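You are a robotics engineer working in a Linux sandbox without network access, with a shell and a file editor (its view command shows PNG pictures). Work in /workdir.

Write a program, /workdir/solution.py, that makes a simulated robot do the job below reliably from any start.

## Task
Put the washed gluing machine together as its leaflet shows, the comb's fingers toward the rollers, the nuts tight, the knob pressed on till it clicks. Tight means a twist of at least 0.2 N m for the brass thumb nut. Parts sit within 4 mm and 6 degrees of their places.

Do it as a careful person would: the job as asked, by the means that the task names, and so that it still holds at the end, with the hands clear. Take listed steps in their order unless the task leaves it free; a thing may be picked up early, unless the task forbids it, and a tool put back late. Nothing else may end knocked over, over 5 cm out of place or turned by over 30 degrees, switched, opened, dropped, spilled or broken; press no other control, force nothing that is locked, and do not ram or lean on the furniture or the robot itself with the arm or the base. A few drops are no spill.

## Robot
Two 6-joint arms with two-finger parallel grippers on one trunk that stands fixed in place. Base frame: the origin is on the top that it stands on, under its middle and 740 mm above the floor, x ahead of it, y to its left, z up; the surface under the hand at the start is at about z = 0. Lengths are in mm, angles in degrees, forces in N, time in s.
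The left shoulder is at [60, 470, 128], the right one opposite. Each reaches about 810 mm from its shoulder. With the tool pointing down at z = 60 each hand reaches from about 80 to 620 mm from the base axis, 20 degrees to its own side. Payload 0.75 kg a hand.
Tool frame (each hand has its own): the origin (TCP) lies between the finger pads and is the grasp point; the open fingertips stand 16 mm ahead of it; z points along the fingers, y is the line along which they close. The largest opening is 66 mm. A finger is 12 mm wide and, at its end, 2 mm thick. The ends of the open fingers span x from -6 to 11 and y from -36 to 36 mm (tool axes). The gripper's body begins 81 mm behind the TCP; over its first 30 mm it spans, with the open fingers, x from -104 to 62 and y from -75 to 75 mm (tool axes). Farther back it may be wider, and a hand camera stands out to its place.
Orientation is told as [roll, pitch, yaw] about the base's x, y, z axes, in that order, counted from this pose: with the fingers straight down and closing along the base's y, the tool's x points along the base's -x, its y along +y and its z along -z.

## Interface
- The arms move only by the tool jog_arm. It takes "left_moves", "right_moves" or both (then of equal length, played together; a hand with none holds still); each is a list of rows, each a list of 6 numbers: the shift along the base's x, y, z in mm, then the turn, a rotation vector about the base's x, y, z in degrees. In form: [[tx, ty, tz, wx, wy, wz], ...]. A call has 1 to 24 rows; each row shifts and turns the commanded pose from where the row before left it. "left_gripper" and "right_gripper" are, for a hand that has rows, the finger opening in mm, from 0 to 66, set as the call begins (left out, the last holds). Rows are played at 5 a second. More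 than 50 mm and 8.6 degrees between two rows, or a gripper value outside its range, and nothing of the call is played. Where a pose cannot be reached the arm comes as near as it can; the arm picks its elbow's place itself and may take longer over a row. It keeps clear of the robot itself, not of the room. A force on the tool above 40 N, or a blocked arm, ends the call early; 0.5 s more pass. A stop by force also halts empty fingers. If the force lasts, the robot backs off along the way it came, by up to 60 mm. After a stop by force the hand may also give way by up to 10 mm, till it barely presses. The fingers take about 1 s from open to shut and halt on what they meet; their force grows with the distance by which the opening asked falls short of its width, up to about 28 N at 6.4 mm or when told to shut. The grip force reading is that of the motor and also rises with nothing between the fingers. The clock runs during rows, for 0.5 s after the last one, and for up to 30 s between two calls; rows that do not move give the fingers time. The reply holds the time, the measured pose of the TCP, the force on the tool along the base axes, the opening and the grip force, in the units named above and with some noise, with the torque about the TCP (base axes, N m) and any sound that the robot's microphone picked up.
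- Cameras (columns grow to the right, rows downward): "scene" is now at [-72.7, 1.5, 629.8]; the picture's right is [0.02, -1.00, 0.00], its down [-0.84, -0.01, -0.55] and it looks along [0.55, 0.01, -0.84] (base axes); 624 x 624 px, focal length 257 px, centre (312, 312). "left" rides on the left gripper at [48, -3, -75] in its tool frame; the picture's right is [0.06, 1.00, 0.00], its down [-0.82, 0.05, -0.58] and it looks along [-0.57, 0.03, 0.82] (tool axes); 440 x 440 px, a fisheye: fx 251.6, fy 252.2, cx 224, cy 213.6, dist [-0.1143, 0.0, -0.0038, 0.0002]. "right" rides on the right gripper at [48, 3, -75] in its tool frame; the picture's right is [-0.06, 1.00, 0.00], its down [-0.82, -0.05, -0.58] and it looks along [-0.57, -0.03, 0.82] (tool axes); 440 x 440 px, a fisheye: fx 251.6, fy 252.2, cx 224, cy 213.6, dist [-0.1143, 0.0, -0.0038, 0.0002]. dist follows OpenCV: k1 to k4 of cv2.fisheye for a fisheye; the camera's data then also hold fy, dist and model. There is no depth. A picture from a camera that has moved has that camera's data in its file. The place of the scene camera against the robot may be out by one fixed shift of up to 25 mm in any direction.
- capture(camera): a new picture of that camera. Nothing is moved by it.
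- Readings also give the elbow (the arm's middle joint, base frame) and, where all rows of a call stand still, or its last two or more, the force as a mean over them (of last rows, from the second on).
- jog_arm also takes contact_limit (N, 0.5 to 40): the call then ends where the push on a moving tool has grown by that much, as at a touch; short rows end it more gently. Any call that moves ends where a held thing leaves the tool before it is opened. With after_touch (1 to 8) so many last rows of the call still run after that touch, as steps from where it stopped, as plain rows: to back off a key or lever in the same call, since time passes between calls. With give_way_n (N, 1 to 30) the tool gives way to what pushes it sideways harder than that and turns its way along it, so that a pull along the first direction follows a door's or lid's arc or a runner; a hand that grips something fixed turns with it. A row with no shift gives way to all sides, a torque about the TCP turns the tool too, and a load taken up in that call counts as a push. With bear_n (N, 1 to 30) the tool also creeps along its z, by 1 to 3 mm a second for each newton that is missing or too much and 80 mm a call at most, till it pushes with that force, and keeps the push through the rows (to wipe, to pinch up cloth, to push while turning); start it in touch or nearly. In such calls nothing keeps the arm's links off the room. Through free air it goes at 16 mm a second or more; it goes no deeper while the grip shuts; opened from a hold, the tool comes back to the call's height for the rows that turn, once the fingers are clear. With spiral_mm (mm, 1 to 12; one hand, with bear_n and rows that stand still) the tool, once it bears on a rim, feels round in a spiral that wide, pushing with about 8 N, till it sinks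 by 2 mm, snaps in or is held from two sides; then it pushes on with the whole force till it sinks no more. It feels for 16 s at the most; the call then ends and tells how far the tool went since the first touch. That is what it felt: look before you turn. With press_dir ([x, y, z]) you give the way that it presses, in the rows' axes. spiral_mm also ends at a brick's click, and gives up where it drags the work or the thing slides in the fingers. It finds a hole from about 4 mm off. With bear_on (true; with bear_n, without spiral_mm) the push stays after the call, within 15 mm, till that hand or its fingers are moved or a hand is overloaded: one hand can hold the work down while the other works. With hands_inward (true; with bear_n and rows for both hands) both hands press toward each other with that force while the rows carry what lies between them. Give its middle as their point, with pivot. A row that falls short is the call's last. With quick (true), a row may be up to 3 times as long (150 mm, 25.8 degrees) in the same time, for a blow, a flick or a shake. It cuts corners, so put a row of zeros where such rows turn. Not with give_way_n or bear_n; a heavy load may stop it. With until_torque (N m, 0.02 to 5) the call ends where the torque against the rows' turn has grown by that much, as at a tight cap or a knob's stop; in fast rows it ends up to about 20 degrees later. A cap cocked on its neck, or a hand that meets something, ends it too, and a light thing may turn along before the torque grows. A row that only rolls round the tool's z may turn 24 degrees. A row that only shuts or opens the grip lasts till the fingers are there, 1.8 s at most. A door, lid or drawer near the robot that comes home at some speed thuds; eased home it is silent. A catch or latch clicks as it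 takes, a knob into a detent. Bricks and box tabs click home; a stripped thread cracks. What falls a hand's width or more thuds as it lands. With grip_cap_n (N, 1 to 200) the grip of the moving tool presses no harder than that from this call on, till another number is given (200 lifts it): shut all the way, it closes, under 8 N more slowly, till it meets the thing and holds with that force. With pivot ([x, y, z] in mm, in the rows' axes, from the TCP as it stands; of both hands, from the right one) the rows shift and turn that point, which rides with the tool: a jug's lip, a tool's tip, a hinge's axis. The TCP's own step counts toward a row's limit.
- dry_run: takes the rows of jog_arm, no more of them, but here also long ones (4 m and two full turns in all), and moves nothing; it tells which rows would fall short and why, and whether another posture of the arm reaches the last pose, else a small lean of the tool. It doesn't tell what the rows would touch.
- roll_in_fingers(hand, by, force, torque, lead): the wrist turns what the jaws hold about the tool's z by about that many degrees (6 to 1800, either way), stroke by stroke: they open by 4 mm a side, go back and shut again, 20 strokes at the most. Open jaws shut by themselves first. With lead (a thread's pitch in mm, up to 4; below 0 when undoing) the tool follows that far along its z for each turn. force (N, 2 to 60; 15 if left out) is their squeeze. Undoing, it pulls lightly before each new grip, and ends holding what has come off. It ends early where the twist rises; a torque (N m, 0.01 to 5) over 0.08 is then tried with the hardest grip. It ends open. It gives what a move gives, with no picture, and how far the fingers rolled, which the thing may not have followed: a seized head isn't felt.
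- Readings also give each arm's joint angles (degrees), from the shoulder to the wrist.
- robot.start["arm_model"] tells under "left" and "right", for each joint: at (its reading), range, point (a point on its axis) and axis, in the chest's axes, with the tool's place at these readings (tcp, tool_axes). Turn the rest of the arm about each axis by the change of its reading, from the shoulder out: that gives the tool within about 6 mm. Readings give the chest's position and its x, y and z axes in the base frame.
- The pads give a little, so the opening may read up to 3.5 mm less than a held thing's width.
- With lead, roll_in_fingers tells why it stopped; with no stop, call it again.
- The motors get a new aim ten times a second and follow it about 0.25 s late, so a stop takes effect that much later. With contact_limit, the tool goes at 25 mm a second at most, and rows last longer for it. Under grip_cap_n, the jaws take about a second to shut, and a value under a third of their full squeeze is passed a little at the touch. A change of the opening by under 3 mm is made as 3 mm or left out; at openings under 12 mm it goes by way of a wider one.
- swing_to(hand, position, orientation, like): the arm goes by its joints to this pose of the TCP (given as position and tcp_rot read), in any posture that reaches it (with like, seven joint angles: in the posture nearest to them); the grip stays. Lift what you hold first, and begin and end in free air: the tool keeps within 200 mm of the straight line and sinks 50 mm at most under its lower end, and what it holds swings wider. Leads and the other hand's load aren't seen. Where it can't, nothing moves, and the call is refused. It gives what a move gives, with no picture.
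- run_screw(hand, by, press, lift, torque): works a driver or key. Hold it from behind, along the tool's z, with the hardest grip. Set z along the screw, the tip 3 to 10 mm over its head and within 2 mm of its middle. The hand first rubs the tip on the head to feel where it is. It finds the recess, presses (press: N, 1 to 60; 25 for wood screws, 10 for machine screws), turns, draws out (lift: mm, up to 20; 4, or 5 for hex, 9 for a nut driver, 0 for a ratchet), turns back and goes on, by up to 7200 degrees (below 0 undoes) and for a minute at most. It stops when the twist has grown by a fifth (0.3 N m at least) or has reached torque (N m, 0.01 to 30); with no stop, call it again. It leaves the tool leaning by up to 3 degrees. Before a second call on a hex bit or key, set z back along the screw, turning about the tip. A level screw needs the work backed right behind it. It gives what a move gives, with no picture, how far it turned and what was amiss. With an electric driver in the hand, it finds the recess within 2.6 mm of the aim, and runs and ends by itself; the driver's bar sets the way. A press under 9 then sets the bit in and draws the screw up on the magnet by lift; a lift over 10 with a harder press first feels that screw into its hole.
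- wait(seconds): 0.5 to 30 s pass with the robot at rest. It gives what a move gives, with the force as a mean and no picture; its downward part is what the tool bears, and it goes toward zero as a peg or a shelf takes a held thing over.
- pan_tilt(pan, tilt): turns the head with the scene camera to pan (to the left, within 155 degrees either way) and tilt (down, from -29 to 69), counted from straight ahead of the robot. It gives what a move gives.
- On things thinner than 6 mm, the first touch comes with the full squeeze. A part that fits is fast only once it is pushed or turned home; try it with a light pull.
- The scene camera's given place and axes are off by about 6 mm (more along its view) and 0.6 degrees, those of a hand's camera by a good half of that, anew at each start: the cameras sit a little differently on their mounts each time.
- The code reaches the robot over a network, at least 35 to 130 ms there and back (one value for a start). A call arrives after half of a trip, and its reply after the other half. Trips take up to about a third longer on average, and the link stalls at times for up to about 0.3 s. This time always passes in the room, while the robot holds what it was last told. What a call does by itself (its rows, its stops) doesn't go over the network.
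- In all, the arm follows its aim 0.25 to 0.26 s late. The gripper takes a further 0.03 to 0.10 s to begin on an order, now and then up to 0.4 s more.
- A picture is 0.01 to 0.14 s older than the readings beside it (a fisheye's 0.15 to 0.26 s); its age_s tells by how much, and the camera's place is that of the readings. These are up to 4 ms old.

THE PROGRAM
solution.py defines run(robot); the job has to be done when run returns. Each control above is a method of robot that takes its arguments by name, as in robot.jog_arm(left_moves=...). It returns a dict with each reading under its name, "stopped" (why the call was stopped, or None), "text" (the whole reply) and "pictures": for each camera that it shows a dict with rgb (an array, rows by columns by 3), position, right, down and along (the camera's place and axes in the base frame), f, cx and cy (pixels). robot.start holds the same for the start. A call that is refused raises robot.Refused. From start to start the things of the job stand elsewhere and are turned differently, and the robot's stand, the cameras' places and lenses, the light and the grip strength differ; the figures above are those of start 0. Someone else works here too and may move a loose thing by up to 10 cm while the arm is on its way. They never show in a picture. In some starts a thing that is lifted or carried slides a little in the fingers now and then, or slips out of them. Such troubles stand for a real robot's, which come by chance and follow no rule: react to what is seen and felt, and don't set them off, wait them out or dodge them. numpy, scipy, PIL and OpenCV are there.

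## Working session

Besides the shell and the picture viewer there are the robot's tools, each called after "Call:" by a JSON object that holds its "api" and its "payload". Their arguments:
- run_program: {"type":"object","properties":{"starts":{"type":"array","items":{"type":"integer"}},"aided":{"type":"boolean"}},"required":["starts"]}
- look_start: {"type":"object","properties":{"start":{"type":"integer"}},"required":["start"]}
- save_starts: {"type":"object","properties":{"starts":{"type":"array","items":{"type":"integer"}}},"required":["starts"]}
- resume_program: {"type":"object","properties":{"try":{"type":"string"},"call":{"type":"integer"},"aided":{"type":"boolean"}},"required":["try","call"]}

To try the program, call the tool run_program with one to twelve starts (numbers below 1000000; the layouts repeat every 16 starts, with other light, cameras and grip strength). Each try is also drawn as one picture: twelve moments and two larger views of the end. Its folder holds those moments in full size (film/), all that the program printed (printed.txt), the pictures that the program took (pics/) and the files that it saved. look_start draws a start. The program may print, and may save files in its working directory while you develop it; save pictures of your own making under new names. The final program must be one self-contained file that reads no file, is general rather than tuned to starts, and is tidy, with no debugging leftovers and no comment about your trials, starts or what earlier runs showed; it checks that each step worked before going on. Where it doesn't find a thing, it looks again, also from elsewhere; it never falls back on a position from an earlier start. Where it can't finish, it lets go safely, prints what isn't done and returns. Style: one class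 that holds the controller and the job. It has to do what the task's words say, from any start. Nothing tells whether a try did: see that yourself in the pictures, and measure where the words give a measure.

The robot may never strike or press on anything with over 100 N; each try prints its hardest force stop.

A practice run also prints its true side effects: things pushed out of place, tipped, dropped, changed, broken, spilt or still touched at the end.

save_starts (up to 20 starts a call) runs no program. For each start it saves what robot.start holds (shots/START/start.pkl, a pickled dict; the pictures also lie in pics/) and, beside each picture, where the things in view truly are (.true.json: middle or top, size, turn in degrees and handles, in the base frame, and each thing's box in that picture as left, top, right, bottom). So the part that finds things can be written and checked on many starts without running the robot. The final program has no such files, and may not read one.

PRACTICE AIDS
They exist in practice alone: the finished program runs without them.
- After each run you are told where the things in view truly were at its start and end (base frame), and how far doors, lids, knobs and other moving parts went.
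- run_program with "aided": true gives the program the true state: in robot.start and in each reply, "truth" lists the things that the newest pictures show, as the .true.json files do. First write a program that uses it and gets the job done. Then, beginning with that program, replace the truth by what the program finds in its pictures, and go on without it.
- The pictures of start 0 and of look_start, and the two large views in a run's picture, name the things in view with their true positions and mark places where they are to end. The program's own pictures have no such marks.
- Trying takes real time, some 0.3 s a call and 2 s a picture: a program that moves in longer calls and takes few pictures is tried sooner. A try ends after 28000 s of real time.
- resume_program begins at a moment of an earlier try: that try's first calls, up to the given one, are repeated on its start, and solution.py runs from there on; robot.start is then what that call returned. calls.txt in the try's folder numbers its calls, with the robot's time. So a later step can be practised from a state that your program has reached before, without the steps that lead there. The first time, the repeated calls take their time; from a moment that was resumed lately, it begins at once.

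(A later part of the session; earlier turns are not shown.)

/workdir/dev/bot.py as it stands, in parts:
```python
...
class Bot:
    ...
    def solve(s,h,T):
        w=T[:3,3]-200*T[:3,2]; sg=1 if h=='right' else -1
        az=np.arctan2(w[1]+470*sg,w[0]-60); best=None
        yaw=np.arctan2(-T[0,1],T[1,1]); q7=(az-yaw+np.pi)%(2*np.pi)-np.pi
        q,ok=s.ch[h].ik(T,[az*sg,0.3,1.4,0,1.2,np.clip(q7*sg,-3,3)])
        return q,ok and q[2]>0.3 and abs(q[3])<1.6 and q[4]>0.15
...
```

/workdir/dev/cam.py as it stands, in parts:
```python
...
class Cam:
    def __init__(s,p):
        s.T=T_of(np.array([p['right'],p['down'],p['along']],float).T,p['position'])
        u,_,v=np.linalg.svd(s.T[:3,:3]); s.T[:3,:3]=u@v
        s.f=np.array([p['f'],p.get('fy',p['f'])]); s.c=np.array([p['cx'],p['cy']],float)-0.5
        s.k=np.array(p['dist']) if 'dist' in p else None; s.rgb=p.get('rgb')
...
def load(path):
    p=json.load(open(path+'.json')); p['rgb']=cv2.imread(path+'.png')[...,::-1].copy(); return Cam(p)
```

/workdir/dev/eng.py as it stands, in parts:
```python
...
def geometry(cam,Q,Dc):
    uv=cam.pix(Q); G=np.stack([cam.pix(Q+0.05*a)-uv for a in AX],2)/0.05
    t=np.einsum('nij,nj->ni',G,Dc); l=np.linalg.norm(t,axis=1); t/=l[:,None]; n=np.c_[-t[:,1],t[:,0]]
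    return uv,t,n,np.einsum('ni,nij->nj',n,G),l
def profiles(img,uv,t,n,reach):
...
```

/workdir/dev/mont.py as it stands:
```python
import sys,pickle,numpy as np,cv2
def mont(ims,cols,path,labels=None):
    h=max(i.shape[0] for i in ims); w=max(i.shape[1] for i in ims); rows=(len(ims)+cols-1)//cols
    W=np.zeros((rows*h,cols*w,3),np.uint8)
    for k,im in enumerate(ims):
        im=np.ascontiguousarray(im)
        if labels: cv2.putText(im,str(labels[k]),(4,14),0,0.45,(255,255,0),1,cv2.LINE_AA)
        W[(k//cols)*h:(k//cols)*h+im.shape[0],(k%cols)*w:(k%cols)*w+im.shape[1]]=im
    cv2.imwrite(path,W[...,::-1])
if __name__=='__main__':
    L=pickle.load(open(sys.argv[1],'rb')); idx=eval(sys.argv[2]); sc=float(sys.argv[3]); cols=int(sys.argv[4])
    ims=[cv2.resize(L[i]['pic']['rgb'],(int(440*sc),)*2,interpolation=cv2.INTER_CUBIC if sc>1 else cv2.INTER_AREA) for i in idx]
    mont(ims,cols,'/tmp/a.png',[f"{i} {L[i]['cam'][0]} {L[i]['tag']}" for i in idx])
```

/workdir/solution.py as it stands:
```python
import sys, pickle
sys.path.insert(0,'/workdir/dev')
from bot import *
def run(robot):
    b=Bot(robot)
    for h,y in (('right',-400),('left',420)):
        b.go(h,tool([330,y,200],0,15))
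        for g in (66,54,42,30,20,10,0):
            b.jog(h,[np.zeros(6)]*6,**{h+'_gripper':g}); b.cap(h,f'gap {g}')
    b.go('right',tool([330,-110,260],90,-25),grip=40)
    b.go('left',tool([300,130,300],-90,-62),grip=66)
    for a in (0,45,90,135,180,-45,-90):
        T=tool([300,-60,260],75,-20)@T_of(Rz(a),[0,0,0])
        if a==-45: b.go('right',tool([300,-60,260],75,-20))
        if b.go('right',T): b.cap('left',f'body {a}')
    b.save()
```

```bash
mkdir -p /workdir/src; cd /workdir/src; cat > 10_geometry.py <<'E'
"""Put the gluing machine together with two soft arms and their cameras.

Lengths are in mm and angles in degrees.  Poses are 4 x 4 matrices; "world" is the robot's base
frame, "machine" has its origin on the table under the middle slots, x to the rear, y to the left.
"""
import itertools
import math
from types import SimpleNamespace as Record

import cv2
import numpy as np
from scipy.spatial.transform import Rotation

AXES = np.eye(3)


# ---------------------------------------------------------------------------------- poses

def rigid(rotation, at=(0, 0, 0)):
    matrix = np.eye(4)
    matrix[:3, :3], matrix[:3, 3] = rotation, at
    return matrix


def spin(axis, angle):
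    """Rotation matrix about the x (0), y (1) or z (2) axis."""
    c, s = math.cos(math.radians(angle)), math.sin(math.radians(angle))
    return np.array((((1, 0, 0), (0, c, -s), (0, s, c)), ((c, 0, s), (0, 1, 0), (-s, 0, c)),
                     ((c, -s, 0), (s, c, 0), (0, 0, 1)))[axis])


def pose(x=0, y=0, z=0, roll=0, pitch=0, yaw=0):
    return rigid(spin(2, yaw) @ spin(1, pitch) @ spin(0, roll), (x, y, z))


def inverse(matrix):
    return rigid(matrix[:3, :3].T, -matrix[:3, 3] @ matrix[:3, :3])


def carry(matrix, points):
    return points @ matrix[:3, :3].T + matrix[:3, 3]


def twist(step):
    """The pose made of a shift and a rotation vector."""
    return rigid(Rotation.from_rotvec(step[3:], degrees=True).as_matrix(), step[:3])


def between(first, second):
    """Shift and rotation vector, in the outer axes, that lead from one pose to another."""
    turn = Rotation.from_matrix(second[:3, :3] @ first[:3, :3].T).as_rotvec(degrees=True)
    return np.r_[second[:3, 3] - first[:3, 3], turn]


def moved(matrix, step):
    """The pose shifted, and turned about its own origin, in the outer axes."""
    return rigid(twist(step)[:3, :3] @ matrix[:3, :3], matrix[:3, 3] + step[:3])


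def lifted(matrix, height):
    return rigid(matrix[:3, :3], matrix[:3, 3] + (0, 0, height))


def norm(vector):
    return np.linalg.norm(vector, axis=-1)


def unit(vector):
    return vector / norm(vector)[..., None]


def spread(sigmas, rotation=AXES):
    """Covariance of a small pose change whose deviations are given along the rotation's axes."""
    both = np.kron(np.eye(2), rotation)
    return both @ np.diag(np.square(sigmas)) @ both.T


# ---------------------------------------------------------------------------------- the arms

SHOULDERS = {"left": np.array((60., 470, 128)), "right": np.array((60., -470, 128))}
UPPER_ARM, FOREARM, HAND = 305.94, 300.0, 199.8
JOINT_RANGE = np.array(((-135, -62, 14, -100, 14, -168), (135, 78, 150, 100, 121, 168)))
FRICTION = np.array((0.28, 0.55, 0.42, 0.12, 0.15, 0.28))  # how far each joint trails its aim
TIP = np.array((3.9, 0, 15.2))  # middle of the fingertips, tool axes
DOWN = pose(pitch=180)


def limbs(hand, q):
    """Elbow, wrist and tool pose at these joint angles."""
    upper = spin(2, q[0]) @ spin(1, q[1])
    fore = upper @ spin(1, q[2])
    elbow = SHOULDERS[hand] + UPPER_ARM * upper[:, 2]
    wrist = elbow + FOREARM * fore[:, 2]
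    rotation = fore @ spin(2, q[3]) @ spin(1, q[4]) @ spin(2, q[5])
    return elbow, wrist, rigid(rotation, wrist + HAND * rotation[:, 2])


def forward(hand, q):
    return limbs(hand, q)[2]


def joints(hand, tool):
    """Elbow-up joint angles for a tool pose; out of reach, those of the stretched arm."""
    x, y, z = tool[:3, 3] - HAND * tool[:3, 2] - SHOULDERS[hand]
    cosine = (x * x + y * y + z * z - UPPER_ARM ** 2 - FOREARM ** 2) / (2 * UPPER_ARM * FOREARM)
    bend = math.acos(min(max(cosine, -1), 1))
    lean = math.atan2(math.hypot(x, y), z) - math.atan2(
        FOREARM * math.sin(bend), UPPER_ARM + FOREARM * math.cos(bend))
    arm = np.degrees((math.atan2(y, x), lean, bend))
    m = (spin(2, arm[0]) @ spin(1, arm[1] + arm[2])).T @ tool[:3, :3]
    return np.r_[arm, np.degrees((math.atan2(m[1, 2], m[0, 2]), math.acos(min(m[2, 2], 1)),
                                  math.atan2(m[2, 1], -m[2, 0])))]


def in_range(q):
    return bool(np.all((q > JOINT_RANGE[0]) & (q < JOINT_RANGE[1])))


def flexed(q, errors):
    """True joint angles from the motors' readings: offsets plus give under the hand's weight."""
    a, b, c, d = np.radians((q[1], q[1] + q[2], q[3], q[4]))
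    weight = (0, math.sin(a) + math.sin(b), math.sin(b), -math.sin(b) * math.sin(c) * math.sin(d),
              math.sin(b) * math.cos(c) * math.cos(d) + math.cos(b) * math.sin(d), 0)
    return q + errors[:6] + errors[6:12] * weight


def finger_section(z, gap):
    """Corners of one finger's cross-section at this z of the tool."""
    back = TIP[2] - z
    near = 8.7 + 0.2 * back if z > -41 else 33
    inner, outer = gap / 2 + 0.1 * back, gap / 2 + min(2.1 + 0.44 * back, 28)
    far = max(-1 - 0.366 * back, -28)
    return np.array(((far, inner, z), (near, inner, z), (near, outer, z), (far, outer, z)))


def grid(*spans, step):
    """Points on the surface of a box."""
    ticks = [np.linspace(a, b, int((b - a) / step) + 2) for a, b in spans]
    points = np.stack(np.meshgrid(*ticks), -1).reshape(-1, len(spans))
    return points[(np.abs(points[..., None] - np.array(spans)) < 1e-6).any((1, 2))]


HAND_BODY = np.vstack([grid(*box, step=7) for box in (
    ((-24, 26), (-76, 76), (-116, -81)), ((-105, -56), (-23, 23), (-138, -96)),
    ((26, 62), (-12, 12), (-98, -75)))] + [grid((-40, 40), (-35, 35), (-235, -116), step=14)])


def hand_points(gap):
    """Points all over the gripper, in tool axes."""
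    points = [HAND_BODY]
    for z in np.r_[TIP[2] + 0.5, 13:-12:-4, -12:-82:-7]:
        (x0, y0, _), _, (x1, y1, _), _ = finger_section(z, gap)
        ring = grid((x0, x1), (y0, y1), step=3.5 if z > -12 else 6)
        points += [np.c_[ring * (1, side), np.full(len(ring), z)] for side in (1, -1)]
    return np.vstack(points)


# ---------------------------------------------------------------------------------- shapes

def across(axis):
    return [a for a in range(3) if a != axis]


def circle(rod, level, count):
    """Points and tangents on a rod's rim; a rod is (axis, a, b, low, high, radius)."""
    axis, a, b, _, _, radius = rod
    u, v = AXES[across(axis)]
    turn = (np.arange(count)[:, None] + 0.5) * 2 * np.pi / count
    return ((a + radius * np.cos(turn)) * u + (b + radius * np.sin(turn)) * v + level * AXES[axis],
            np.cos(turn) * v - np.sin(turn) * u)


def line(start, end, step):
    count = max(round(norm(end - start) / step), 1)
    return (start + np.outer((np.arange(count) + 0.5) / count, end - start),
            np.tile(unit(end - start), (count, 1)))


def inside(shape, points):
    def within(rod):
        axis, a, b, low, high, radius = rod
        return ((norm(points[:, across(axis)] - (a, b)) < radius)
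                & (points[:, axis] > low) & (points[:, axis] < high))

    solid = ((points[:, None] > shape.boxes[..., 0])
             & (points[:, None] < shape.boxes[..., 1])).all(2).any(1)
    for rod in shape.rods:
        solid |= within(rod)
    for rod in shape.holes:
        solid &= ~within(rod)
    return solid


def make_shape(boxes=(), rods=(), holes=(), lines=(), step=1.5):
    """A solid of boxes and rods less bored holes, with its sharp edges and its convex pieces."""
    def ordered(rod):
        return (*rod[:3], *sorted(rod[3:5]), rod[5])

    def chunks(low, high):
        ticks = np.linspace(low, high, int((high - low) / 45) + 2)
        return list(zip(ticks, ticks[1:]))

    shape = Record(boxes=np.sort(np.reshape(boxes, (-1, 3, 2)).astype(float)), step=step, pieces=[],
                   rods=[ordered(rod) for rod in rods], holes=[ordered(rod) for rod in holes])
    edges = [line(np.array(a, float), np.array(b, float), step) for a, b in lines]
    for box in shape.boxes:
        corners = np.array(list(itertools.product(*box)))
        edges += [line(a, b, step) for a, b in itertools.combinations(corners, 2)
                  if np.count_nonzero(a != b) == 1]
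        shape.pieces += [np.array(list(itertools.product(*spans)))
                         for spans in itertools.product(*(chunks(*span) for span in box))]
    for rod in shape.rods + shape.holes:
        edges += [circle(rod, end, max(round(6.3 * rod[5] / step), 8)) for end in rod[3:5]]
    for rod in shape.rods:
        shape.pieces += [np.vstack([circle(rod, end, 16)[0] for end in ends])
                         for ends in chunks(*rod[3:5])]
    points, tangents = map(np.vstack, zip(*edges))
    u = unit(np.cross(tangents, (0.53, 0.31, 0.79)))
    v = np.cross(tangents, u)
    filled = sum(inside(shape, points + 0.25 * (math.cos(t) * u + math.sin(t) * v)).astype(int)
                 for t in np.arange(16) * np.pi / 8)
    sharp = (filled % 16 > 0) & (np.abs(filled - 8) > 1)
    shape.points, shape.tangents = points[sharp], tangents[sharp]
    return shape


def outline(shape, eye):
    """Edge points and tangents of a shape, with the rods' contours as seen from the eye."""
    edges = [(shape.points, shape.tangents)]
    for axis, a, b, low, high, radius in shape.rods:
        u, v = AXES[across(axis)]
        da, db = eye @ u - a, eye @ v - b
        for side in (1, -1):
            turn = math.atan2(db, da) + side * math.acos(min(radius / math.hypot(da, db), 1))
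            foot = (a + radius * math.cos(turn)) * u + (b + radius * math.sin(turn)) * v
            edges.append(line(foot + low * AXES[axis], foot + high * AXES[axis], shape.step))
    return map(np.vstack, zip(*edges))


def hidden(shape, eye, points, shrink=0.15):
    """Which points the shape hides from the eye."""
    ray = points - eye
    ray[np.abs(ray) < 1e-9] = 1e-9
    mask = np.zeros(len(points), bool)
    for box in shape.boxes:
        near, far = (box[:, 0] + shrink - eye) / ray, (box[:, 1] - shrink - eye) / ray
        enter, leave = np.minimum(near, far).max(1), np.maximum(near, far).min(1)
        mask |= (enter < leave) & (enter < 1) & (leave > 0)
    for axis, a, b, low, high, radius in shape.rods:
        flat, offset = ray[:, across(axis)], eye[across(axis)] - (a, b)
        square, mixed = (flat * flat).sum(1), flat @ offset
        root = np.sqrt(np.maximum(mixed ** 2 - square * (offset @ offset - (radius - shrink) ** 2), 0))
        near, far = (np.array([[low + shrink], [high - shrink]]) - eye[axis]) / ray[:, axis]
        enter = np.maximum((-mixed - root) / square, np.minimum(near, far))
        leave = np.minimum((root - mixed) / square, np.maximum(near, far))
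        mask |= (enter < leave) & (enter < 1) & (leave > 0)
    return mask

E
cat > 20_models.py <<'E'

# ---------------------------------------------------------------------------------- the machine

SIDES = (1, -1)
PLATE = ((-62, -49.6, 72.3), (-49.6, -42.4, 54.3), (-42.4, -33.8, 72.3), (-33.8, -12.6, 109.6),
         (-12.6, 12.6, 34.3), (12.6, 33.8, 109.6), (33.8, 37.4, 72.3), (37.4, 46.5, 46.3),
         (46.5, 62, 72.3))  # a side plate's columns: from x, to x, top
FRAME = make_shape(
    [(-71.7, 71.7, -124.7, 124.7, 0, 7.3)]
    + [(a, b, 95 * side, 105 * side, 7.3, top) for side in SIDES for a, b, top in PLATE],
    [(2, x, 100 * side, 109.6, 132, 3) for side in SIDES for x in (-25, 25)], step=2.5)

E
cat > 30_vision.py <<'E'

# ---------------------------------------------------------------------------------- pictures

def make_view(picture):
    """A picture with its lens, its camera's pose as given, and the maps that are read from it."""
    rgb = np.asarray(picture["rgb"], np.float32)
    u, _, v = np.linalg.svd(np.array([picture[k] for k in ("right", "down", "along")], float).T)
    view = Record(pose=rigid(u @ v, picture["position"]), bend=picture.get("dist"), rgb=rgb,
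                  focal=np.array((picture["f"], picture.get("fy", picture["f"]))),
                  centre=np.array((picture["cx"], picture["cy"])) - 0.5,
                  image=cv2.GaussianBlur(16 * np.sqrt(rgb + 6), (0, 0), 0.6))
    view.free = np.zeros(rgb.shape[:2], bool)
    view.free[3:-3, 3:-3] = True
    if view.bend is not None:
        rows, columns = np.indices(view.free.shape)
        view.free &= np.hypot(columns - view.centre[0], rows - view.centre[1]) < 226
    paint(view)
    return view


def paint(view):
    """Judge each pixel's colour against that of the table mat."""
    logs = np.log(cv2.GaussianBlur(view.rgb, (0, 0), 0.7) + 12)
    red, blue = logs[..., 0] - logs[..., 1], logs[..., 2] - logs[..., 1]
    mat = view.free & (red < -0.1) & (logs[..., 1] > 4.2)
    mat = mat if mat.sum() > 500 else view.free
    view.red, view.blue = red - np.median(red[mat]), blue - np.median(blue[mat])
    view.bright = logs[..., 1] - np.median(logs[..., 1][mat])
    view.bare = (view.red < 0.11) & (view.bright > -0.9)
    view.crimson = (view.red > 0.6) & (view.blue > -0.15)


def pixels(view, points):
    """Where points in camera axes show."""
    if view.bend is None:
        return points[..., :2] / np.maximum(points[..., 2:], 1) * view.focal + view.centre
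    radius = norm(points[..., :2]) + 1e-9
    angle = np.minimum(np.arctan2(radius, points[..., 2]), 1.45)
    bent = angle * np.polyval((*view.bend[::-1], 1), angle * angle)
    return points[..., :2] * (bent / radius)[..., None] * view.focal + view.centre


def project(view, points):
    return pixels(view, carry(inverse(view.pose), points))


def rays(view, places):
    """Unit directions, in camera axes, in which pixels look."""
    flat = (np.asarray(places, float) - view.centre) / view.focal
    bent = norm(flat) + 1e-9
    angle = np.arctan(bent)
    for _ in range(0 if view.bend is None else 12):
        angle = np.minimum(bent / np.polyval((*view.bend[::-1], 1), angle * angle), 1.45)
    return np.concatenate((flat * (np.sin(angle) / bent)[..., None], np.cos(angle)[..., None]), -1)


def on_level(view, places, height):
    """World points at this height that the pixels show."""
    ray = rays(view, places) @ view.pose[:3, :3].T
    return view.pose[:3, 3] + ray * (height - view.pose[2, 3]) / np.minimum(ray[..., 2:], -0.05)


def sample(mask, places):
    """A picture-sized map at these pixels; zero outside the picture."""
    spots = np.rint(places).astype(int)
    within = ((spots >= 0) & (spots < mask.shape[::-1])).all(-1)
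    return mask[spots[..., 1] * within, spots[..., 0] * within] * within


def fill(size, polygons, grow=0):
    mask = np.zeros(size, np.uint8)
    for polygon in polygons:
        cv2.fillConvexPoly(mask, cv2.convexHull(np.rint(polygon * 8).astype(np.int32)), 1, shift=3)
    return cv2.dilate(mask, disc(grow)) > 0


def disc(radius):
    return cv2.getStructuringElement(cv2.MORPH_ELLIPSE, (2 * radius + 1, 2 * radius + 1))


def silhouette(view, shape, place, grow=0):
    seen = inverse(view.pose) @ place
    return fill(view.free.shape, [pixels(view, carry(seen, piece)) for piece in shape.pieces], grow)


def finger_mask(view, mount, gap):
    levels = (TIP[2], 5, -10, -25, -40, -42, -52, -62, -81)
    pieces = [np.vstack((finger_section(a, gap), finger_section(b, gap))) * (1, side, 1)
              for side in SIDES for a, b in zip(levels, levels[1:])]
    pieces += [np.array(list(itertools.product((-30, 10), (y, y + 20), (-81, -90))))
               for y in range(-80, 80, 20)]
    return fill(view.free.shape, [pixels(view, carry(inverse(mount), p)) for p in pieces], 2)


def edge_peaks(view, points, tangents, reach):
    """Search across model edges (camera axes) for steps in colour.

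    Gives the steps' offsets in pixels and their signed sizes, how each offset changes when its
    point moves, and the edge's pixels per mm.
    """
    places = pixels(view, points)
    slopes = np.stack([pixels(view, points + 0.05 * axis) - places for axis in AXES], 2) / 0.05
    along = np.einsum("nij,nj->ni", slopes, tangents)
    scale = norm(along) + 1e-9
    along /= scale[:, None]
    normal = np.c_[-along[:, 1], along[:, 0]]
    offsets = np.arange(-reach - 1, reach + 1.01, 0.5)
    spots = places[:, None] + offsets[:, None] * normal[:, None]
    profile = sum(cv2.remap(view.image, (spots + k * along[:, None]).astype(np.float32), None,
                            cv2.INTER_CUBIC, borderMode=cv2.BORDER_REPLICATE) for k in (-1, 0, 1)) / 3
    change = profile[:, 2:] - profile[:, :-2]
    size = norm(change)
    before, here, after = size[:, :-2], size[:, 1:-1], size[:, 2:]
    peak = (here > before) & (here >= after)
    found = offsets[2:-2] + 0.25 * (before - after) / np.minimum(before - 2 * here + after, -1e-6)
    return (found * peak, here * peak * np.sign(change.sum(2))[:, 1:-1],
            np.einsum("ni,nij->nj", normal, slopes), scale)


def solve_edges(found, strength, slopes, weight, stiffness, offset, reach):
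    """The small pose change that lays edges on nearby steps, and what the steps tell about it."""
    step = np.zeros(6)
    for width in np.geomspace(0.6 * reach, max(0.2 * reach, 0.6), 6):
        share = strength * np.exp(-0.5 * ((found - (slopes @ step)[:, None]) / width) ** 2)
        total = share.sum(1)
        trust = weight * total / (total + 0.15) / max(width, 1) ** 2
        information = slopes.T @ (slopes * trust[:, None])
        pull = slopes.T @ (trust * (share * found).sum(1) / (total + 1e-9))
        step = np.linalg.solve(information + stiffness, pull - stiffness @ offset)
    hits = (strength * np.exp(-0.5 * ((found - (slopes @ step)[:, None]) / 0.8) ** 2)).max(1)
    return step, information, hits


def in_sight(view, shape, place, others=()):
    """World points and tangents of those edges of a shape that the picture should show."""
    eye = carry(inverse(place), view.pose[:3, 3])
    points, tangents = outline(shape, eye)
    keep = sample(view.free, project(view, carry(place, points)))
    keep &= norm(np.cross(tangents, unit(points - eye))) > 0.25
    keep[keep] = ~hidden(shape, eye, points[keep])
    points, tangents = carry(place, points[keep]), tangents[keep] @ place[:3, :3].T
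    for other, where in others:
        back = inverse(where)
        keep = ~hidden(other, carry(back, view.pose[:3, 3]), carry(back, points), 0)
        points, tangents = points[keep], tangents[keep]
    return points, tangents


def fit_edges(view, shape, guess, doubt, others=(), reaches=(6, 4, 2.5), start=None):
    """Refine a shape's world pose, given with this covariance, on the edges in the picture."""
    fit = Record(pose=guess if start is None else start, score=0, length=0)
    stiffness, turn = np.linalg.inv(doubt), view.pose[:3, :3]
    for reach in reaches:
        points, tangents = in_sight(view, shape, fit.pose, others)
        if len(points) < 8:
            return Record(pose=guess, score=0, length=0)
        found, size, slopes, scale = edge_peaks(
            view, carry(inverse(view.pose), points), tangents @ turn, reach)
        slopes = slopes @ turn.T
        slopes = np.c_[slopes, np.radians(np.cross(points - fit.pose[:3, 3], slopes))]
        weight = np.minimum(scale * shape.step / 2.5, 1)
        step, fit.information, hits = solve_edges(
            found, size ** 2 / (size ** 2 + 64), slopes, weight / 2, stiffness,
            between(guess, fit.pose), reach)
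        fit.pose, fit.length = moved(fit.pose, step), weight.sum()
        fit.score = hits @ weight / fit.length
    return fit


def fit_fingers(view, mount, gap):
    """The camera's true pose in the tool, from the outline of the open, empty fingers."""
    corners = ((8.67, 0, 15.2), (-0.96, 0, 15.2), (-20.4, 5.4, -38), (8.67, 2.1, 15.2), (16.9, 20.2, -26))
    a, b, c, d, e = np.array(corners) + (0, gap / 2, 0)
    points, tangents = map(np.vstack, zip(line(a, b, 1.2), line(b, c, 2), line(e, d, 1.6)))
    points = np.vstack((points, points * (1, -1, 1)))
    tangents = np.vstack((tangents, tangents * (-1, 1, -1)))
    stiffness, tool = np.linalg.inv(spread((5, 5, 5, 0.1, 0.1, 0.1))), inverse(mount)
    for reach in (24, 14, 8, 4, 2.5):
        seen = carry(tool, points)
        found, size, slopes, _ = edge_peaks(view, seen, tangents @ tool[:3, :3].T, reach)
        size = np.maximum(size, 0)
        step, _, hits = solve_edges(
            found, size ** 2 / (size ** 2 + 225), np.c_[slopes, np.radians(np.cross(seen, slopes))],
            1, stiffness, between(np.eye(4), tool @ mount), reach)
        tool = twist(step) @ tool
    return inverse(tool), hits.mean()


def blobs(mask, least):
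    """The connected patches of a mask that have at least so many pixels, largest first."""
    _, labels, stats, _ = cv2.connectedComponentsWithStats(mask.astype(np.uint8))
    areas = stats[1:, cv2.CC_STAT_AREA]
    return [labels == k + 1 for k in np.argsort(-areas) if areas[k] >= least]


def middle(mask):
    return np.argwhere(mask).mean(0)[::-1]


def find_frame(view, guess):
    """The frame's pose in this view when it is only roughly known: by its red, then its edges."""
    patches = blobs(cv2.dilate(np.uint8(view.crimson & view.free), disc(2)), 1500)
    if not patches:
        return Record(pose=guess, score=0, length=0)
    target = on_level(view, middle(patches[0] & view.crimson), 25)
    guess = rigid(guess[:3, :3], target * (1, 1, 0))
    fits = []
    for yaw, height in itertools.product((0, -5, 5, -10, 10), (0, -14, 14)):
        start = lifted(guess @ pose(yaw=yaw), height)
        for _ in range(2):
            drawn = silhouette(view, FRAME, start) & view.free
            if drawn.any():
                start[:3, 3] += target - on_level(view, middle(drawn), 25)
        fits.append(fit_edges(view, FRAME, start, spread((15, 15, 15, 3, 3, 6)), (), (12, 8, 5, 2.5)))
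    return max(fits, key=lambda fit: fit.score)

E
cat > ../dev/lib.py <<'E'
"""dev: load the sources as one module namespace"""
import glob, sys, pickle, types
def source(): return ''.join(open(f).read() for f in sorted(glob.glob('/workdir/src/[0-9]*.py')))
open('/workdir/dev/core.py','w').write(source())
sys.path.insert(0,'/workdir/dev')
from core import *
from mont import mont
np.set_printoptions(precision=2,suppress=True,linewidth=170,floatmode='fixed')
def show(view,items=(),sc=2,gamma=0.75,mask=None,others=()):
    rgb=view.rgb.copy()
    if mask is not None: rgb[~mask]=rgb[~mask]*0.6+np.array([0,0,70])
    im=cv2.resize((255*(rgb/255.)**gamma).clip(0,255).astype(np.uint8),None,fx=sc,fy=sc,interpolation=cv2.INTER_CUBIC)
    items=list(items)
    for k,(sh,T) in enumerate(items):
        P,_=in_sight(view,sh,T,items[:k]+items[k+1:]+list(others))
        for u,v in ((project(view,P)+.5)*sc-.5).round().astype(int):
            if 0<=v<im.shape[0]-1 and 0<=u<im.shape[1]-1: im[v:v+1+(sc>2.4),u:u+1+(sc>2.4)]=[(0,255,255),(0,0,255),(255,0,255),(255,0,0)][k%4]
    return im
def read_pose(r,h): 
    return pose(*r[h+'_position'],*r[h+'_tcp_rot'])@DOWN
E
cd ../dev; cat > t1.py <<'E'
from lib import *
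import time
ims=[]
for s in range(16):
    st=pickle.load(open(f'../shots/{s}/start.pkl','rb')); out=[]
    for h in ('left','right'):
        v=make_view(st['pictures'][h]); T=read_pose(st,h); M=inverse(T)@v.pose
        q=joints(h,T); assert np.abs(between(forward(h,q),T)).max()<1e-6
        if s==0: print(q,st[h+'_joint angles'])
        M2,sc=fit_fingers(v,M,st[h+'_finger_gap']); out+=[between(M,M2)[:3],round(sc,2)]
    t=time.time(); v=make_view(st['pictures']['scene']); f=find_frame(v,np.eye(4))
    print(s,*out,between(np.eye(4),f.pose),round(f.score,2),round(time.time()-t,1))
L=pickle.load(open('../runs/008_start4/log.pkl','rb'))
for i in (0,3,6):
    l=L[i]; v=make_view(l['pic']); M=inverse(read_pose(l['r'],'right'))@v.pose
    if i==0: M2,_=fit_fingers(v,M,66)
    ims.append(show(v,sc=1,mask=v.free&~finger_mask(v,M2,l['r']['right_finger_gap'])))
mont(ims,3,'/tmp/a.png')
E
python t1.py
```

```text
[-0.19  7.83 76.22  0.10 97.14 -0.08] [0.2, -3.5, 0.0, 87.5, -0.1, 97.1, 0.0]
[24.13  6.76 76.00  0.08 98.41 24.04] [24.1, -4.5, 0.0, 87.2, 0.1, 98.5, 24.0]
0 [-3.97 -0.39  4.58] 0.91 [-0.60 -2.74  2.58] 0.92 [304.57   2.87   7.74   0.15   0.44   0.07] 0.76 0.8
1 [ 8.27  2.45 -5.66] 0.9 [ 5.55 -1.20 -8.40] 0.89 [303.47   8.67   7.08   0.03  -0.22  -0.00] 0.75 0.8
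2 [ 0.32 -2.62 -0.91] 0.9 [-1.38 -0.52 -1.75] 0.91 [292.32 -47.10  10.65   0.63   0.81   0.08] 0.71 0.8
3 [-1.81 -1.58  2.89] 0.94 [-1.74  1.86 -2.52] 0.9 [293.47 -45.92   7.69   0.22   0.35  -0.14] 0.78 0.7
4 [ 0.72  3.91 -1.51] 0.88 [-1.78 -2.98 -0.15] 0.94 [303.61 -67.96  12.29  -0.72  -0.06   0.31] 0.8 0.8
5 [-3.45  0.48  0.36] 0.84 [ 6.14  0.57 -5.29] 0.84 [294.44 -45.74  12.94   0.26   0.36   0.43] 0.82 0.8
6 [0.30 1.43 1.69] 0.85 [ 7.13  3.36 -9.51] 0.85 [303.15   9.30  12.43   0.11  -0.66  -0.14] 0.64 0.8
7 [ 3.66 -0.26  3.34] 0.93 [ 0.27  1.02 -1.46] 0.91 [309.80 -39.47   2.41   0.56   0.38   0.45] 0.8 0.7
8 [0.84 0.28 0.30] 0.88 [ 5.14 -0.84 -8.19] 0.89 [207.72   3.07   5.84   0.05   0.59   0.01] 0.7 0.8
9 [ 1.13 -0.27  1.07] 0.89 [-4.50 -0.78  4.06] 0.91 [306.86 -46.61  22.62  -0.41  -0.25   0.42] 0.78 0.8
10 [ 4.66 -1.12 -5.82] 0.83 [ 2.17 -2.94 -3.66] 0.93 [ 284.69 -166.75  -10.46    0.11    1.13   -0.52] 0.77 0.7
11 [-2.82 -1.26  2.41] 0.92 [-2.07  0.80  2.93] 0.85 [300.41 -61.76  11.34   0.41   0.14  -0.23] 0.81 0.8
12 [ 3.12 -0.72 -0.66] 0.92 [ 0.70 -3.71  4.81] 0.94 [203.00 -46.34  10.75   0.00   0.41  -0.53] 0.78 0.7
13 [-2.55  2.13  1.66] 0.73 [ 2.23 -0.83 -2.79] 0.91 [291.16   3.10  12.16   0.79   0.17   0.26] 0.73 0.7
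14 [-0.71  1.80  4.52] 0.84 [-3.45 -0.91  0.24] 0.86 [203.77 -33.82  16.84  -0.03  -0.42  -0.07] 0.77 0.8
15 [-1.76 -2.18  1.24] 0.9 [-0.25  0.34 -1.52] 0.92 [309.03 -45.37  12.46  -0.21  -0.13   0.02] 0.75 0.8
```

View /tmp/a.png

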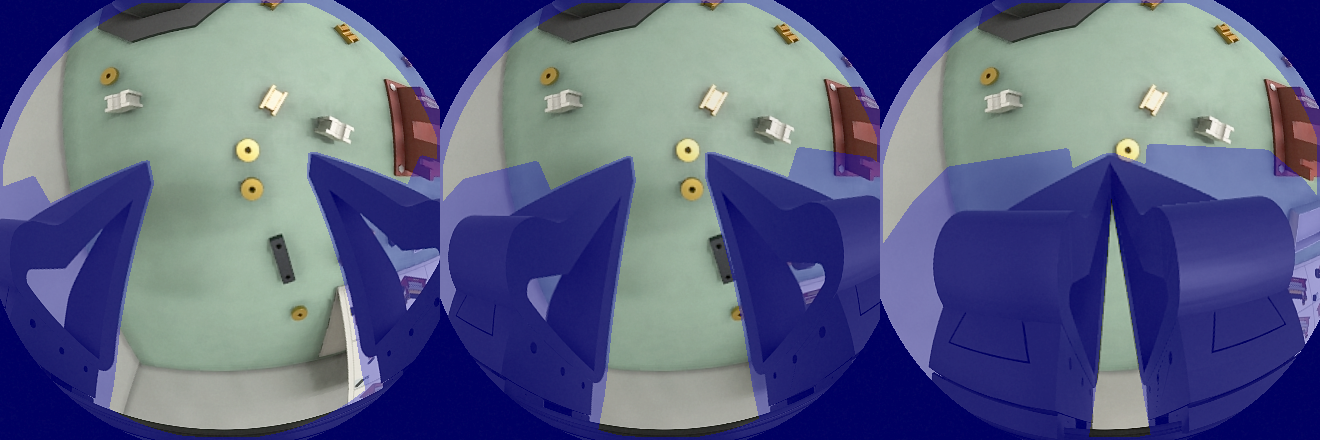

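```bash
cd /workdir/src; python - <<'E'
import re
p='10_geometry.py'; s=open(p).read()
s=s.replace("near = 8.7 + 0.2 * back if z > -41 else 33","near = np.interp(back, (0, 59, 67), (8.7, 20.5, 31.5))")
open(p,'w').write(s)
p='30_vision.py'; s=open(p).read()
s=s.replace("(TIP[2], 5, -10, -25, -40, -42, -52, -62, -81)","(TIP[2], 5, -10, -25, -36, -44, -52, -62, -81)").replace("< 226","< 231")
open(p,'w').write(s)
E
cat > 50_control.py <<'E'

# ---------------------------------------------------------------------------------- the table

MAP_CORNER, MAP_SIZE = np.array((-320, -900)), (1150, 1750)  # maps have one cell per mm
TALL = 700
PARKED = {"left": pose(350, 440, 280) @ DOWN, "right": pose(340, -400, 280) @ DOWN}


def cells(points):
    """Map pixels (column, row) under world points."""
    return (points[..., :2] - MAP_CORNER)[..., ::-1]


def below(heights, points):
    rows, columns = np.clip(points[..., :2] - MAP_CORNER + 0.5, 0, np.subtract(MAP_SIZE, 1)).astype(int).T
    return heights[rows, columns].T


def stamp(heights, shape, place):
    """Raise a height map to the top of a shape."""
    for piece in shape.pieces:
        points = carry(place, piece)
        low = np.maximum(cells(points).min(0).astype(int) - 1, 0)
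        high = cells(points).max(0).astype(int) + 3
        patch = heights[low[1]:high[1], low[0]:high[0]]
        if patch.size:
            mask = fill(patch.shape, [cells(points) - low])
            patch[mask] = np.maximum(patch[mask], points[:, 2].max())


class Assembler:
    """The controller of both arms and the job that they do."""

    class Setback(Exception):
        """A step did not go as planned and has to be taken up again."""

    def __init__(self, robot):
        self.robot, self.reading = robot, robot.start
        self.arms = [Record(hand=hand, span=slice(3 + 18 * k, 21 + 18 * k), held=None, grasp=None,
                            heading=np.zeros(6), trim=np.zeros(6), parked=False)
                     for k, hand in enumerate(("right", "left"))]
        # What is unknown: the frame's x, y and yaw, then for each arm its joints' offsets, their
        # give under weight and its camera's place.
        self.errors = np.zeros(39)
        self.doubt = np.diag(np.square(np.r_[25, 25, 3, np.tile(
            (1, 1, 1, 2, 2, 3, 0, .3, .3, .4, .4, 0, .5, .5, .9, .3, .3, .3), 2)]))
        self.things = []
        self.bare, self.ground = np.zeros((2, *MAP_SIZE), bool)
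        for arm in self.arms:
            arm.aim = self.motors(arm)
            arm.mount = inverse(forward(arm.hand, arm.aim)) @ make_view(robot.start["pictures"][arm.hand]).pose

    # ------------------------------------------------------------------ where the arms are

    def motors(self, arm):
        read = self.reading
        return joints(arm.hand, pose(*read[arm.hand + "_position"], *read[arm.hand + "_tcp_rot"]) @ DOWN)

    def angles(self, arm):
        return flexed(self.motors(arm), self.errors[arm.span]) + arm.trim

    def tool(self, arm):
        return forward(arm.hand, self.angles(arm))

    def gap(self, arm):
        return self.reading[arm.hand + "_finger_gap"]

    def machine(self, errors=None):
        x, y, yaw = (self.errors if errors is None else errors)[:3]
        return pose(x, y, yaw=yaw)

    # ------------------------------------------------------------------ moving

    def play(self, arm, aims, gap=None, **options):
        """Send the arm's motors through these joint aims, one to a row."""
        tools = [forward(arm.hand, aim) for aim in (arm.aim, *aims)]
        rows = [between(a, b).tolist() for a, b in zip(tools, tools[1:])]
        if gap is not None:
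            options[arm.hand + "_gripper"] = float(np.clip(gap, 0, 66))
        arm.parked = False
        for first in range(0, len(rows), 24):
            self.reading = self.robot.jog_arm(**{arm.hand + "_moves": rows[first:first + 24]}, **options)
            arm.aim = aims[:first + 24][-1]
            if self.reading["stopped"]:
                self.anchor(arm)
                raise self.Setback(f"the {arm.hand} arm stopped: {self.reading['stopped']}")

    def anchor(self, arm):
        """After a stop the robot takes the measured pose for its command."""
        arm.aim, arm.heading = self.motors(arm), np.zeros(6)

    def follow(self, arm, path, pace=30, rest=1, **options):
        """Move through true joint angles at a pace in mm to a row, allowing for the friction."""
        path = np.array([self.angles(arm), *path])
        dense = np.vstack([np.linspace(a, b, 12) for a, b in zip(path, path[1:])])
        tools = [forward(arm.hand, q) for q in dense]
        steps = np.array([between(a, b) for a, b in zip(tools, tools[1:])])
        effort = np.maximum(norm(steps[:, :3]) / pace, norm(steps[:, 3:]) / 6.5)
        effort = np.r_[0, np.cumsum(np.maximum(effort, np.abs(np.diff(dense, axis=0)).max(1) / 9))]
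        count = int(effort[-1]) + 1 + 2 * (effort[-1] > 1.5)
        speed = np.minimum(np.minimum(np.arange(count), np.arange(count)[::-1]) / 3 + 1 / 3, 1)
        aims, extreme, bias = [], path[0], arm.aim - path[0] - FRICTION * arm.heading
        for done in np.cumsum(speed) / speed.sum() * effort[-1]:
            q = np.array([np.interp(done, effort, column) for column in dense.T])
            going = ((q - extreme) * arm.heading > 0) | (np.abs(q - extreme) > 0.08)
            arm.heading = np.where(going, np.sign(q - extreme), arm.heading)
            extreme = np.where(going, q, extreme)
            aims.append(q + bias + FRICTION * arm.heading)
        self.play(arm, aims + aims[-1:] * rest, **options)

    def glide(self, arm, goal, pace=12, **options):
        """Move the tool along a straight line."""
        start = self.tool(arm)
        step = between(start, goal)
        shares = np.linspace(0, 1, int(norm(step[:3]) / 15) + 2)[1:]
        self.follow(arm, [joints(arm.hand, moved(start, step * share)) for share in shares], pace, **options)

    def settle(self, arm, goal, within=1.2, tries=5):
        """Bring the tool to a pose in small steps, as soft joints stop short of it."""
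        for _ in range(tries):
            miss = between(self.tool(arm), goal)
            if norm(miss[:3]) < within and norm(miss[3:]) < 1.2:
                break
            self.follow(arm, [joints(arm.hand, goal)], rest=0)

    def fingers(self, arm, gap, **options):
        self.play(arm, [arm.aim] * 2, gap, **options)

    # ------------------------------------------------------------------ keeping clear

    def terrain(self, skip=None):
        """Height maps of all that stands on the table: with a tight, a fair and a wide margin."""
        known = np.zeros(MAP_SIZE, np.float32)
        stamp(known, FRAME, self.machine())
        for thing in self.things:
            stamp(known, thing.kind.shape, thing.pose)
        near = cv2.dilate(np.uint8(known > 0), disc(7)) > 0
        own = np.zeros(MAP_SIZE, np.uint8)
        for foot, radius in [(shoulder, 135) for shoulder in SHOULDERS.values()] + [(np.zeros(2), 70)]:
            cv2.circle(own, cells(foot).astype(int), radius, 1, -1)
        own[:-MAP_CORNER[0] + 40, -MAP_CORNER[1] - 520:-MAP_CORNER[1] + 520] = 1
        unknown = cv2.morphologyEx(np.uint8(~(self.ground | near | (own > 0))), cv2.MORPH_OPEN, np.ones((41, 41)))
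        labels = cv2.connectedComponents(unknown)[1]
        tall = np.isin(labels, np.r_[labels[-1], labels[:, 0], labels[:, -1]]) & (unknown > 0)
        clutter = cv2.morphologyEx(np.uint8(~(self.bare | near)), cv2.MORPH_OPEN, np.ones((7, 7)))
        heights = np.where(tall, TALL, 14 * clutter).astype(np.float32)
        stamp(heights, FRAME, self.machine())
        for thing in self.things:
            if thing is not skip:
                stamp(heights, thing.kind.shape, thing.pose)
        tight, fair, wide = (cv2.dilate(heights, disc(margin)) for margin in (2, 6, 12))
        walls = cv2.dilate(np.uint8(tall), np.ones((81, 81))) * np.float32(TALL)
        return Record(tight=tight, fair=fair, wide=wide, walls=walls)

    def body(self, arm, gap=None):
        """Points of the gripper and of what it holds, in tool axes."""
        points = hand_points(self.gap(arm) if gap is None else gap)
        if arm.held:
            points = np.vstack((points, carry(arm.grasp, arm.held.kind.cloud)))
        return points

    def room(self, hand, q, points, heights, terrain):
        """How far these points of the tool are above the heights; nothing if the arm is not free."""
        elbow, wrist, tool = limbs(hand, q)
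        corner = SHOULDERS[hand] + 300 * (spin(2, q[0]) @ spin(1, q[1] - 11.3))[:, 2]
        links = np.vstack((corner, np.linspace(elbow, wrist, 5)))
        if not in_range(q) or (links[:, 2] < below(terrain.walls, links)).any():
            return -TALL
        points = carry(tool, points)
        return (points[:, 2] - below(heights, points)).min()

    def travel(self, arm, goal, gap=None):
        """Take the tool through free air to a pose, over whatever lies in between."""
        def raised(q, height, radius):
            tool = forward(arm.hand, q)
            tool = lifted(tool, max(height - tool[2, 3], 0))
            *out, up = tool[:3, 3] - HAND * tool[:3, 2] - SHOULDERS[arm.hand]
            radius = min(radius, math.sqrt(max(598 ** 2 - up ** 2, 1)))
            tool[:2, 3] -= np.array(out) * max(1 - radius / norm(out), 0)
            return np.clip(joints(arm.hand, tool), JOINT_RANGE[0] + 0.1, JOINT_RANGE[1] - 0.1)

        def least_room(path):
            rooms = []
            for a, b in zip(path, path[1:]):
                rooms += [self.room(arm.hand, q, points, terrain.wide, terrain)
                          for q in np.linspace(a, b, int(np.abs(b - a).max() / 1.5) + 2)]
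            return min(rooms)

        self.make_way(arm)
        terrain, arm.trim = self.terrain(), np.zeros(6)
        points = np.vstack([self.body(arm, g) for g in {self.gap(arm), self.gap(arm) if gap is None else gap}])
        start, end = self.angles(arm), joints(arm.hand, goal)
        best = -np.inf, None
        for radius, height in itertools.product((600, 460, 370), (0, 100, 160, 200, 260)):
            path = [raised(q, height, r) for q, r in ((start, 600), (start, radius), (end, radius), (end, 600))]
            best = max(best, (least_room(path), path), key=lambda pair: pair[0])
            if best[0] > 18:
                break
        if best[0] < 0:
            raise self.Setback(f"no free way for the {arm.hand} arm")
        self.follow(arm, [*best[1], end], 24 if arm.held else 34, rest=2, gap=gap)

    def make_way(self, arm):
        """Park the other arm before this one works."""
        for other in self.arms:
            if other is not arm and not other.parked and not arm.parked is None:
                self.park(other)

    def park(self, arm):
        other = next(a for a in self.arms if a is not arm)
        state, other.parked = other.parked, True
        try:
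            self.travel(arm, PARKED[arm.hand])
        finally:
            other.parked = state
        arm.parked = True

    # ------------------------------------------------------------------ looking

    def camera(self, arm, errors, motors):
        mount = arm.mount @ twist(errors[arm.span][12:])
        return forward(arm.hand, flexed(motors, errors[arm.span])) @ mount

    def look(self, arm, lost=False):
        """A hand camera's view.  Where the frame shows in it, it also teaches the calibration."""
        view = make_view(self.robot.capture(camera=arm.hand)["pictures"][arm.hand])
        motors = joints(arm.hand, view.pose @ inverse(arm.mount if arm.given is None else arm.given))
        view.pose = self.camera(arm, self.errors, motors)
        mount = arm.mount @ twist(self.errors[arm.span][12:])
        view.free &= ~finger_mask(view, mount, self.gap(arm))
        view.hand = arm.hand
        view.motors = motors
        others = [(thing.kind.shape, thing.pose) for thing in self.things]
        if arm.held:
            others.append((arm.held.kind.shape, view.pose @ inverse(mount) @ arm.grasp))

        def apparent(errors):
            return view.pose @ inverse(self.camera(arm, errors, motors)) @ self.machine(errors)

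        machine = self.machine()
        slopes = np.zeros((6, len(self.errors)))
        for k in np.r_[0:3, arm.span]:
            slopes[:, k] = between(machine, apparent(self.errors + 0.01 * np.eye(len(self.errors))[k])) / 0.01
        jitter = slopes[:, arm.span][:, 12:] * (0.5, 0.5, 0.5, 0.12, 0.12, 0.12)
        doubt = slopes @ self.doubt @ slopes.T + jitter @ jitter.T
        start = find_frame(view, machine).pose if lost else None
        fit = fit_edges(view, FRAME, machine, doubt, others, (6, 4, 2.5) if lost else (9, 6, 4, 2.5), start)
        view.fit = fit
        view.sees_frame = fit.length > 60 and fit.score > 0.45
        if view.sees_frame:
            gain = self.doubt @ slopes.T @ np.linalg.inv(doubt)
            left = np.linalg.inv(fit.information / 2 + np.linalg.inv(doubt))
            self.errors = self.errors + gain @ between(machine, fit.pose)
            self.doubt = self.doubt - gain @ (doubt - left) @ gain.T
            view.pose = self.machine() @ inverse(fit.pose) @ view.pose
        view.tool = view.pose @ inverse(arm.mount @ twist(self.errors[arm.span][12:]))
        arm.trim = joints(arm.hand, view.tool) - flexed(motors, self.errors[arm.span])
        return view

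    def look_at(self, arm, point, distance, yaw=0, pitch=0, lost=False):
        """View a point from about this distance, with the hand turned as nearly so as can be."""
        terrain, points = self.terrain(), self.body(arm, 66)
        sight = arm.mount[:3, 3] + distance * spin(1, -13)[:, 2]
        out = point - SHOULDERS[arm.hand]
        lean = np.r_[unit(out[:2]) @ spin(2, -90)[:2, :2].T, 0]
        for tilt, turn in sorted(itertools.product((0, 12, 24, 36, 48, -12), range(-180, 180, 30)),
                                 key=lambda pair: abs(pair[0]) + abs(pair[1]) / 3):
            tool = twist(np.r_[0, 0, 0, lean * tilt]) @ pose(pitch=pitch, yaw=yaw + turn) @ DOWN
            tool[:3, 3] = point - tool[:3, :3] @ sight
            if self.room(arm.hand, joints(arm.hand, tool), points, terrain.wide, terrain) > 25:
                self.travel(arm, tool, 66)
                return self.look(arm, lost)
        return None

    def chart(self, view):
        """Note where a view shows the bare table, and where at least nothing tall stands."""
        rows, columns = np.indices(np.array(MAP_SIZE) // 2) * 2 + 0.5
        points = np.stack((rows + MAP_CORNER[0], columns + MAP_CORNER[1], 0 * rows), -1)
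        places = project(view, points)
        close = norm(points - view.pose[:3, 3]) < 2.2 * view.pose[2, 3]
        green = blobs(view.free & view.bare, 400)
        green = np.any(green, 0) if green else view.free & view.bare
        for seen, mask in ((self.bare, green), (self.ground, green | (view.free & (view.red > 0.45)))):
            seen |= np.kron(sample(mask, places) & close, np.ones((2, 2), bool))

    def get_bearings(self):
        """Find the frame and the free table, and calibrate both arms on the frame."""
        view = make_view(self.robot.start["pictures"]["scene"])
        fit = find_frame(view, np.eye(4))
        self.errors[:2] = fit.pose[:2, 3]
        view.pose = self.machine() @ inverse(fit.pose) @ view.pose
        self.chart(view)
        for arm in self.arms:
            view = make_view(self.robot.start["pictures"][arm.hand])
            arm.given = arm.mount
            arm.mount, _ = fit_fingers(view, arm.mount, self.gap(arm))
            arm.parked = True
        for arm in self.arms:
            side = 1 if arm.hand == "left" else -1
            for k, (distance, yaw, pitch, y) in enumerate(
                    ((320, 0, 0, 30), (300, -70, -15, 20), (250, 30, 0, 80), (330, -60, -35, 0))):
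                view = self.look_at(arm, carry(self.machine(), np.array((0, side * y, 20))), distance,
                                    side * yaw, pitch, lost=k < 2)
                if view:
                    self.chart(view)
E
cat > ../dev/harness.py <<'E'

# ======================= dev harness =======================
import pickle, time, os, sys
np.set_printoptions(precision=2,suppress=True,linewidth=170,floatmode='fixed')
class Dev(Assembler):
    def __init__(s,robot):
        s.log=[]; s.tag=''; s.t0=time.process_time()
        class R:
            start=robot.start; n=0
            def __getattr__(r,name):
                f=getattr(robot,name)
                def g(**kw):
                    out=f(**kw); r.n+=1
                    if name=='capture': s.pic=out['pictures'][kw['camera']]
                    return out
                return g
        super().__init__(R())
    def say(s,*a): print(f'[{s.robot.n} {s.reading["time_s"]:.0f}s cpu{time.process_time()-s.t0:.0f}]',*a,flush=True)
    def look(s,arm,*a,**k):
        v=super().look(arm,*a,**k)
        s.log.append(dict(pic=s.pic,pose=v.pose,free=np.packbits(v.free),hand=arm.hand,tool=v.tool,gap=s.gap(arm),motors=v.motors,machine=s.machine(),tag=s.tag,n=s.robot.n,
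            things=[(t.kind.name,t.pose.copy()) for t in s.things],held=(arm.held.kind.name,arm.grasp.copy()) if arm.held else None,fit=(v.fit.score,v.fit.length)))
        if s.verbose: s.say('look',len(s.log)-1,arm.hand,'frame %.2f %d'%(v.fit.score,v.fit.length),'trim',arm.trim)
        return v
    verbose=True
    def save(s): pickle.dump(dict(log=s.log,errors=s.errors,doubt=s.doubt,bare=np.packbits(s.bare),ground=np.packbits(s.ground)),open('log.pkl','wb'))
E
cat > ../dev/build.sh <<'E'
#!/bin/bash
# build.sh exp.py : solution.py = sources + dev harness + experiment ; no argument: the final program
cd /workdir
if [ -z "$1" ]; then cat src/[0-9]*.py > solution.py; else cat src/[0-9]*.py dev/harness.py dev/$1 > solution.py; fi
python -c "import ast;ast.parse(open('solution.py').read())"; wc -l solution.py
E
chmod +x ../dev/build.sh
cat > ../dev/e_survey.py <<'E'
def run(robot):
    a=Dev(robot)
    try:
        a.get_bearings(); a.say(a.errors[:3]); print(a.errors[3:].reshape(6,6))
        R,L=a.arms
        for arm,p in ((L,(130,200)),(L,(310,260)),(L,(480,220)),(R,(140,-330)),(R,(130,-60)),(R,(310,-220)),(R,(490,-110)),(R,(500,-400)),(R,(320,-420))):
            a.tag=str(p); v=a.look_at(arm,np.array((*p,0.)),300)
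            if v: a.chart(v)
            else: a.say('no view',p)
        a.say(a.errors[:3]); print(a.errors[3:].reshape(6,6))
    finally: a.save()
E
../dev/build.sh e_survey.py; cd ../dev; cat > t2.py <<'E'
from lib import *
import time
class Fake:
    def __init__(s,k): s.start=pickle.load(open(f'../shots/{k}/start.pkl','rb'))
ims=[]
for s in (0,1,3,4,8,10):
    a=Assembler(Fake(s)); view = make_view(a.robot.start["pictures"]["scene"])
    fit = find_frame(view, np.eye(4)); a.errors[:2] = fit.pose[:2, 3]; view.pose = a.machine() @ inverse(fit.pose) @ view.pose
    t=time.time(); a.chart(view); t1=time.time(); T=a.terrain(); print(t1-t,time.time()-t1)
    im=np.dstack([T.tight>300,a.bare,np.minimum(T.tight/60,1)])*255; ims.append(cv2.resize(im.astype(np.uint8)[::-1,::-1],None,fx=.3,fy=.3,interpolation=cv2.INTER_AREA))
mont(ims,3,'/tmp/a.png')
E
python t2.py
```

```text
828 solution.py
0.11998510360717773 0.1043558120727539
0.09774923324584961 0.09801316261291504
0.07829928398132324 0.08696675300598145
0.07914137840270996 0.08893132209777832
0.08280110359191895 0.0943448543548584
0.08544135093688965 0.0908200740814209
```

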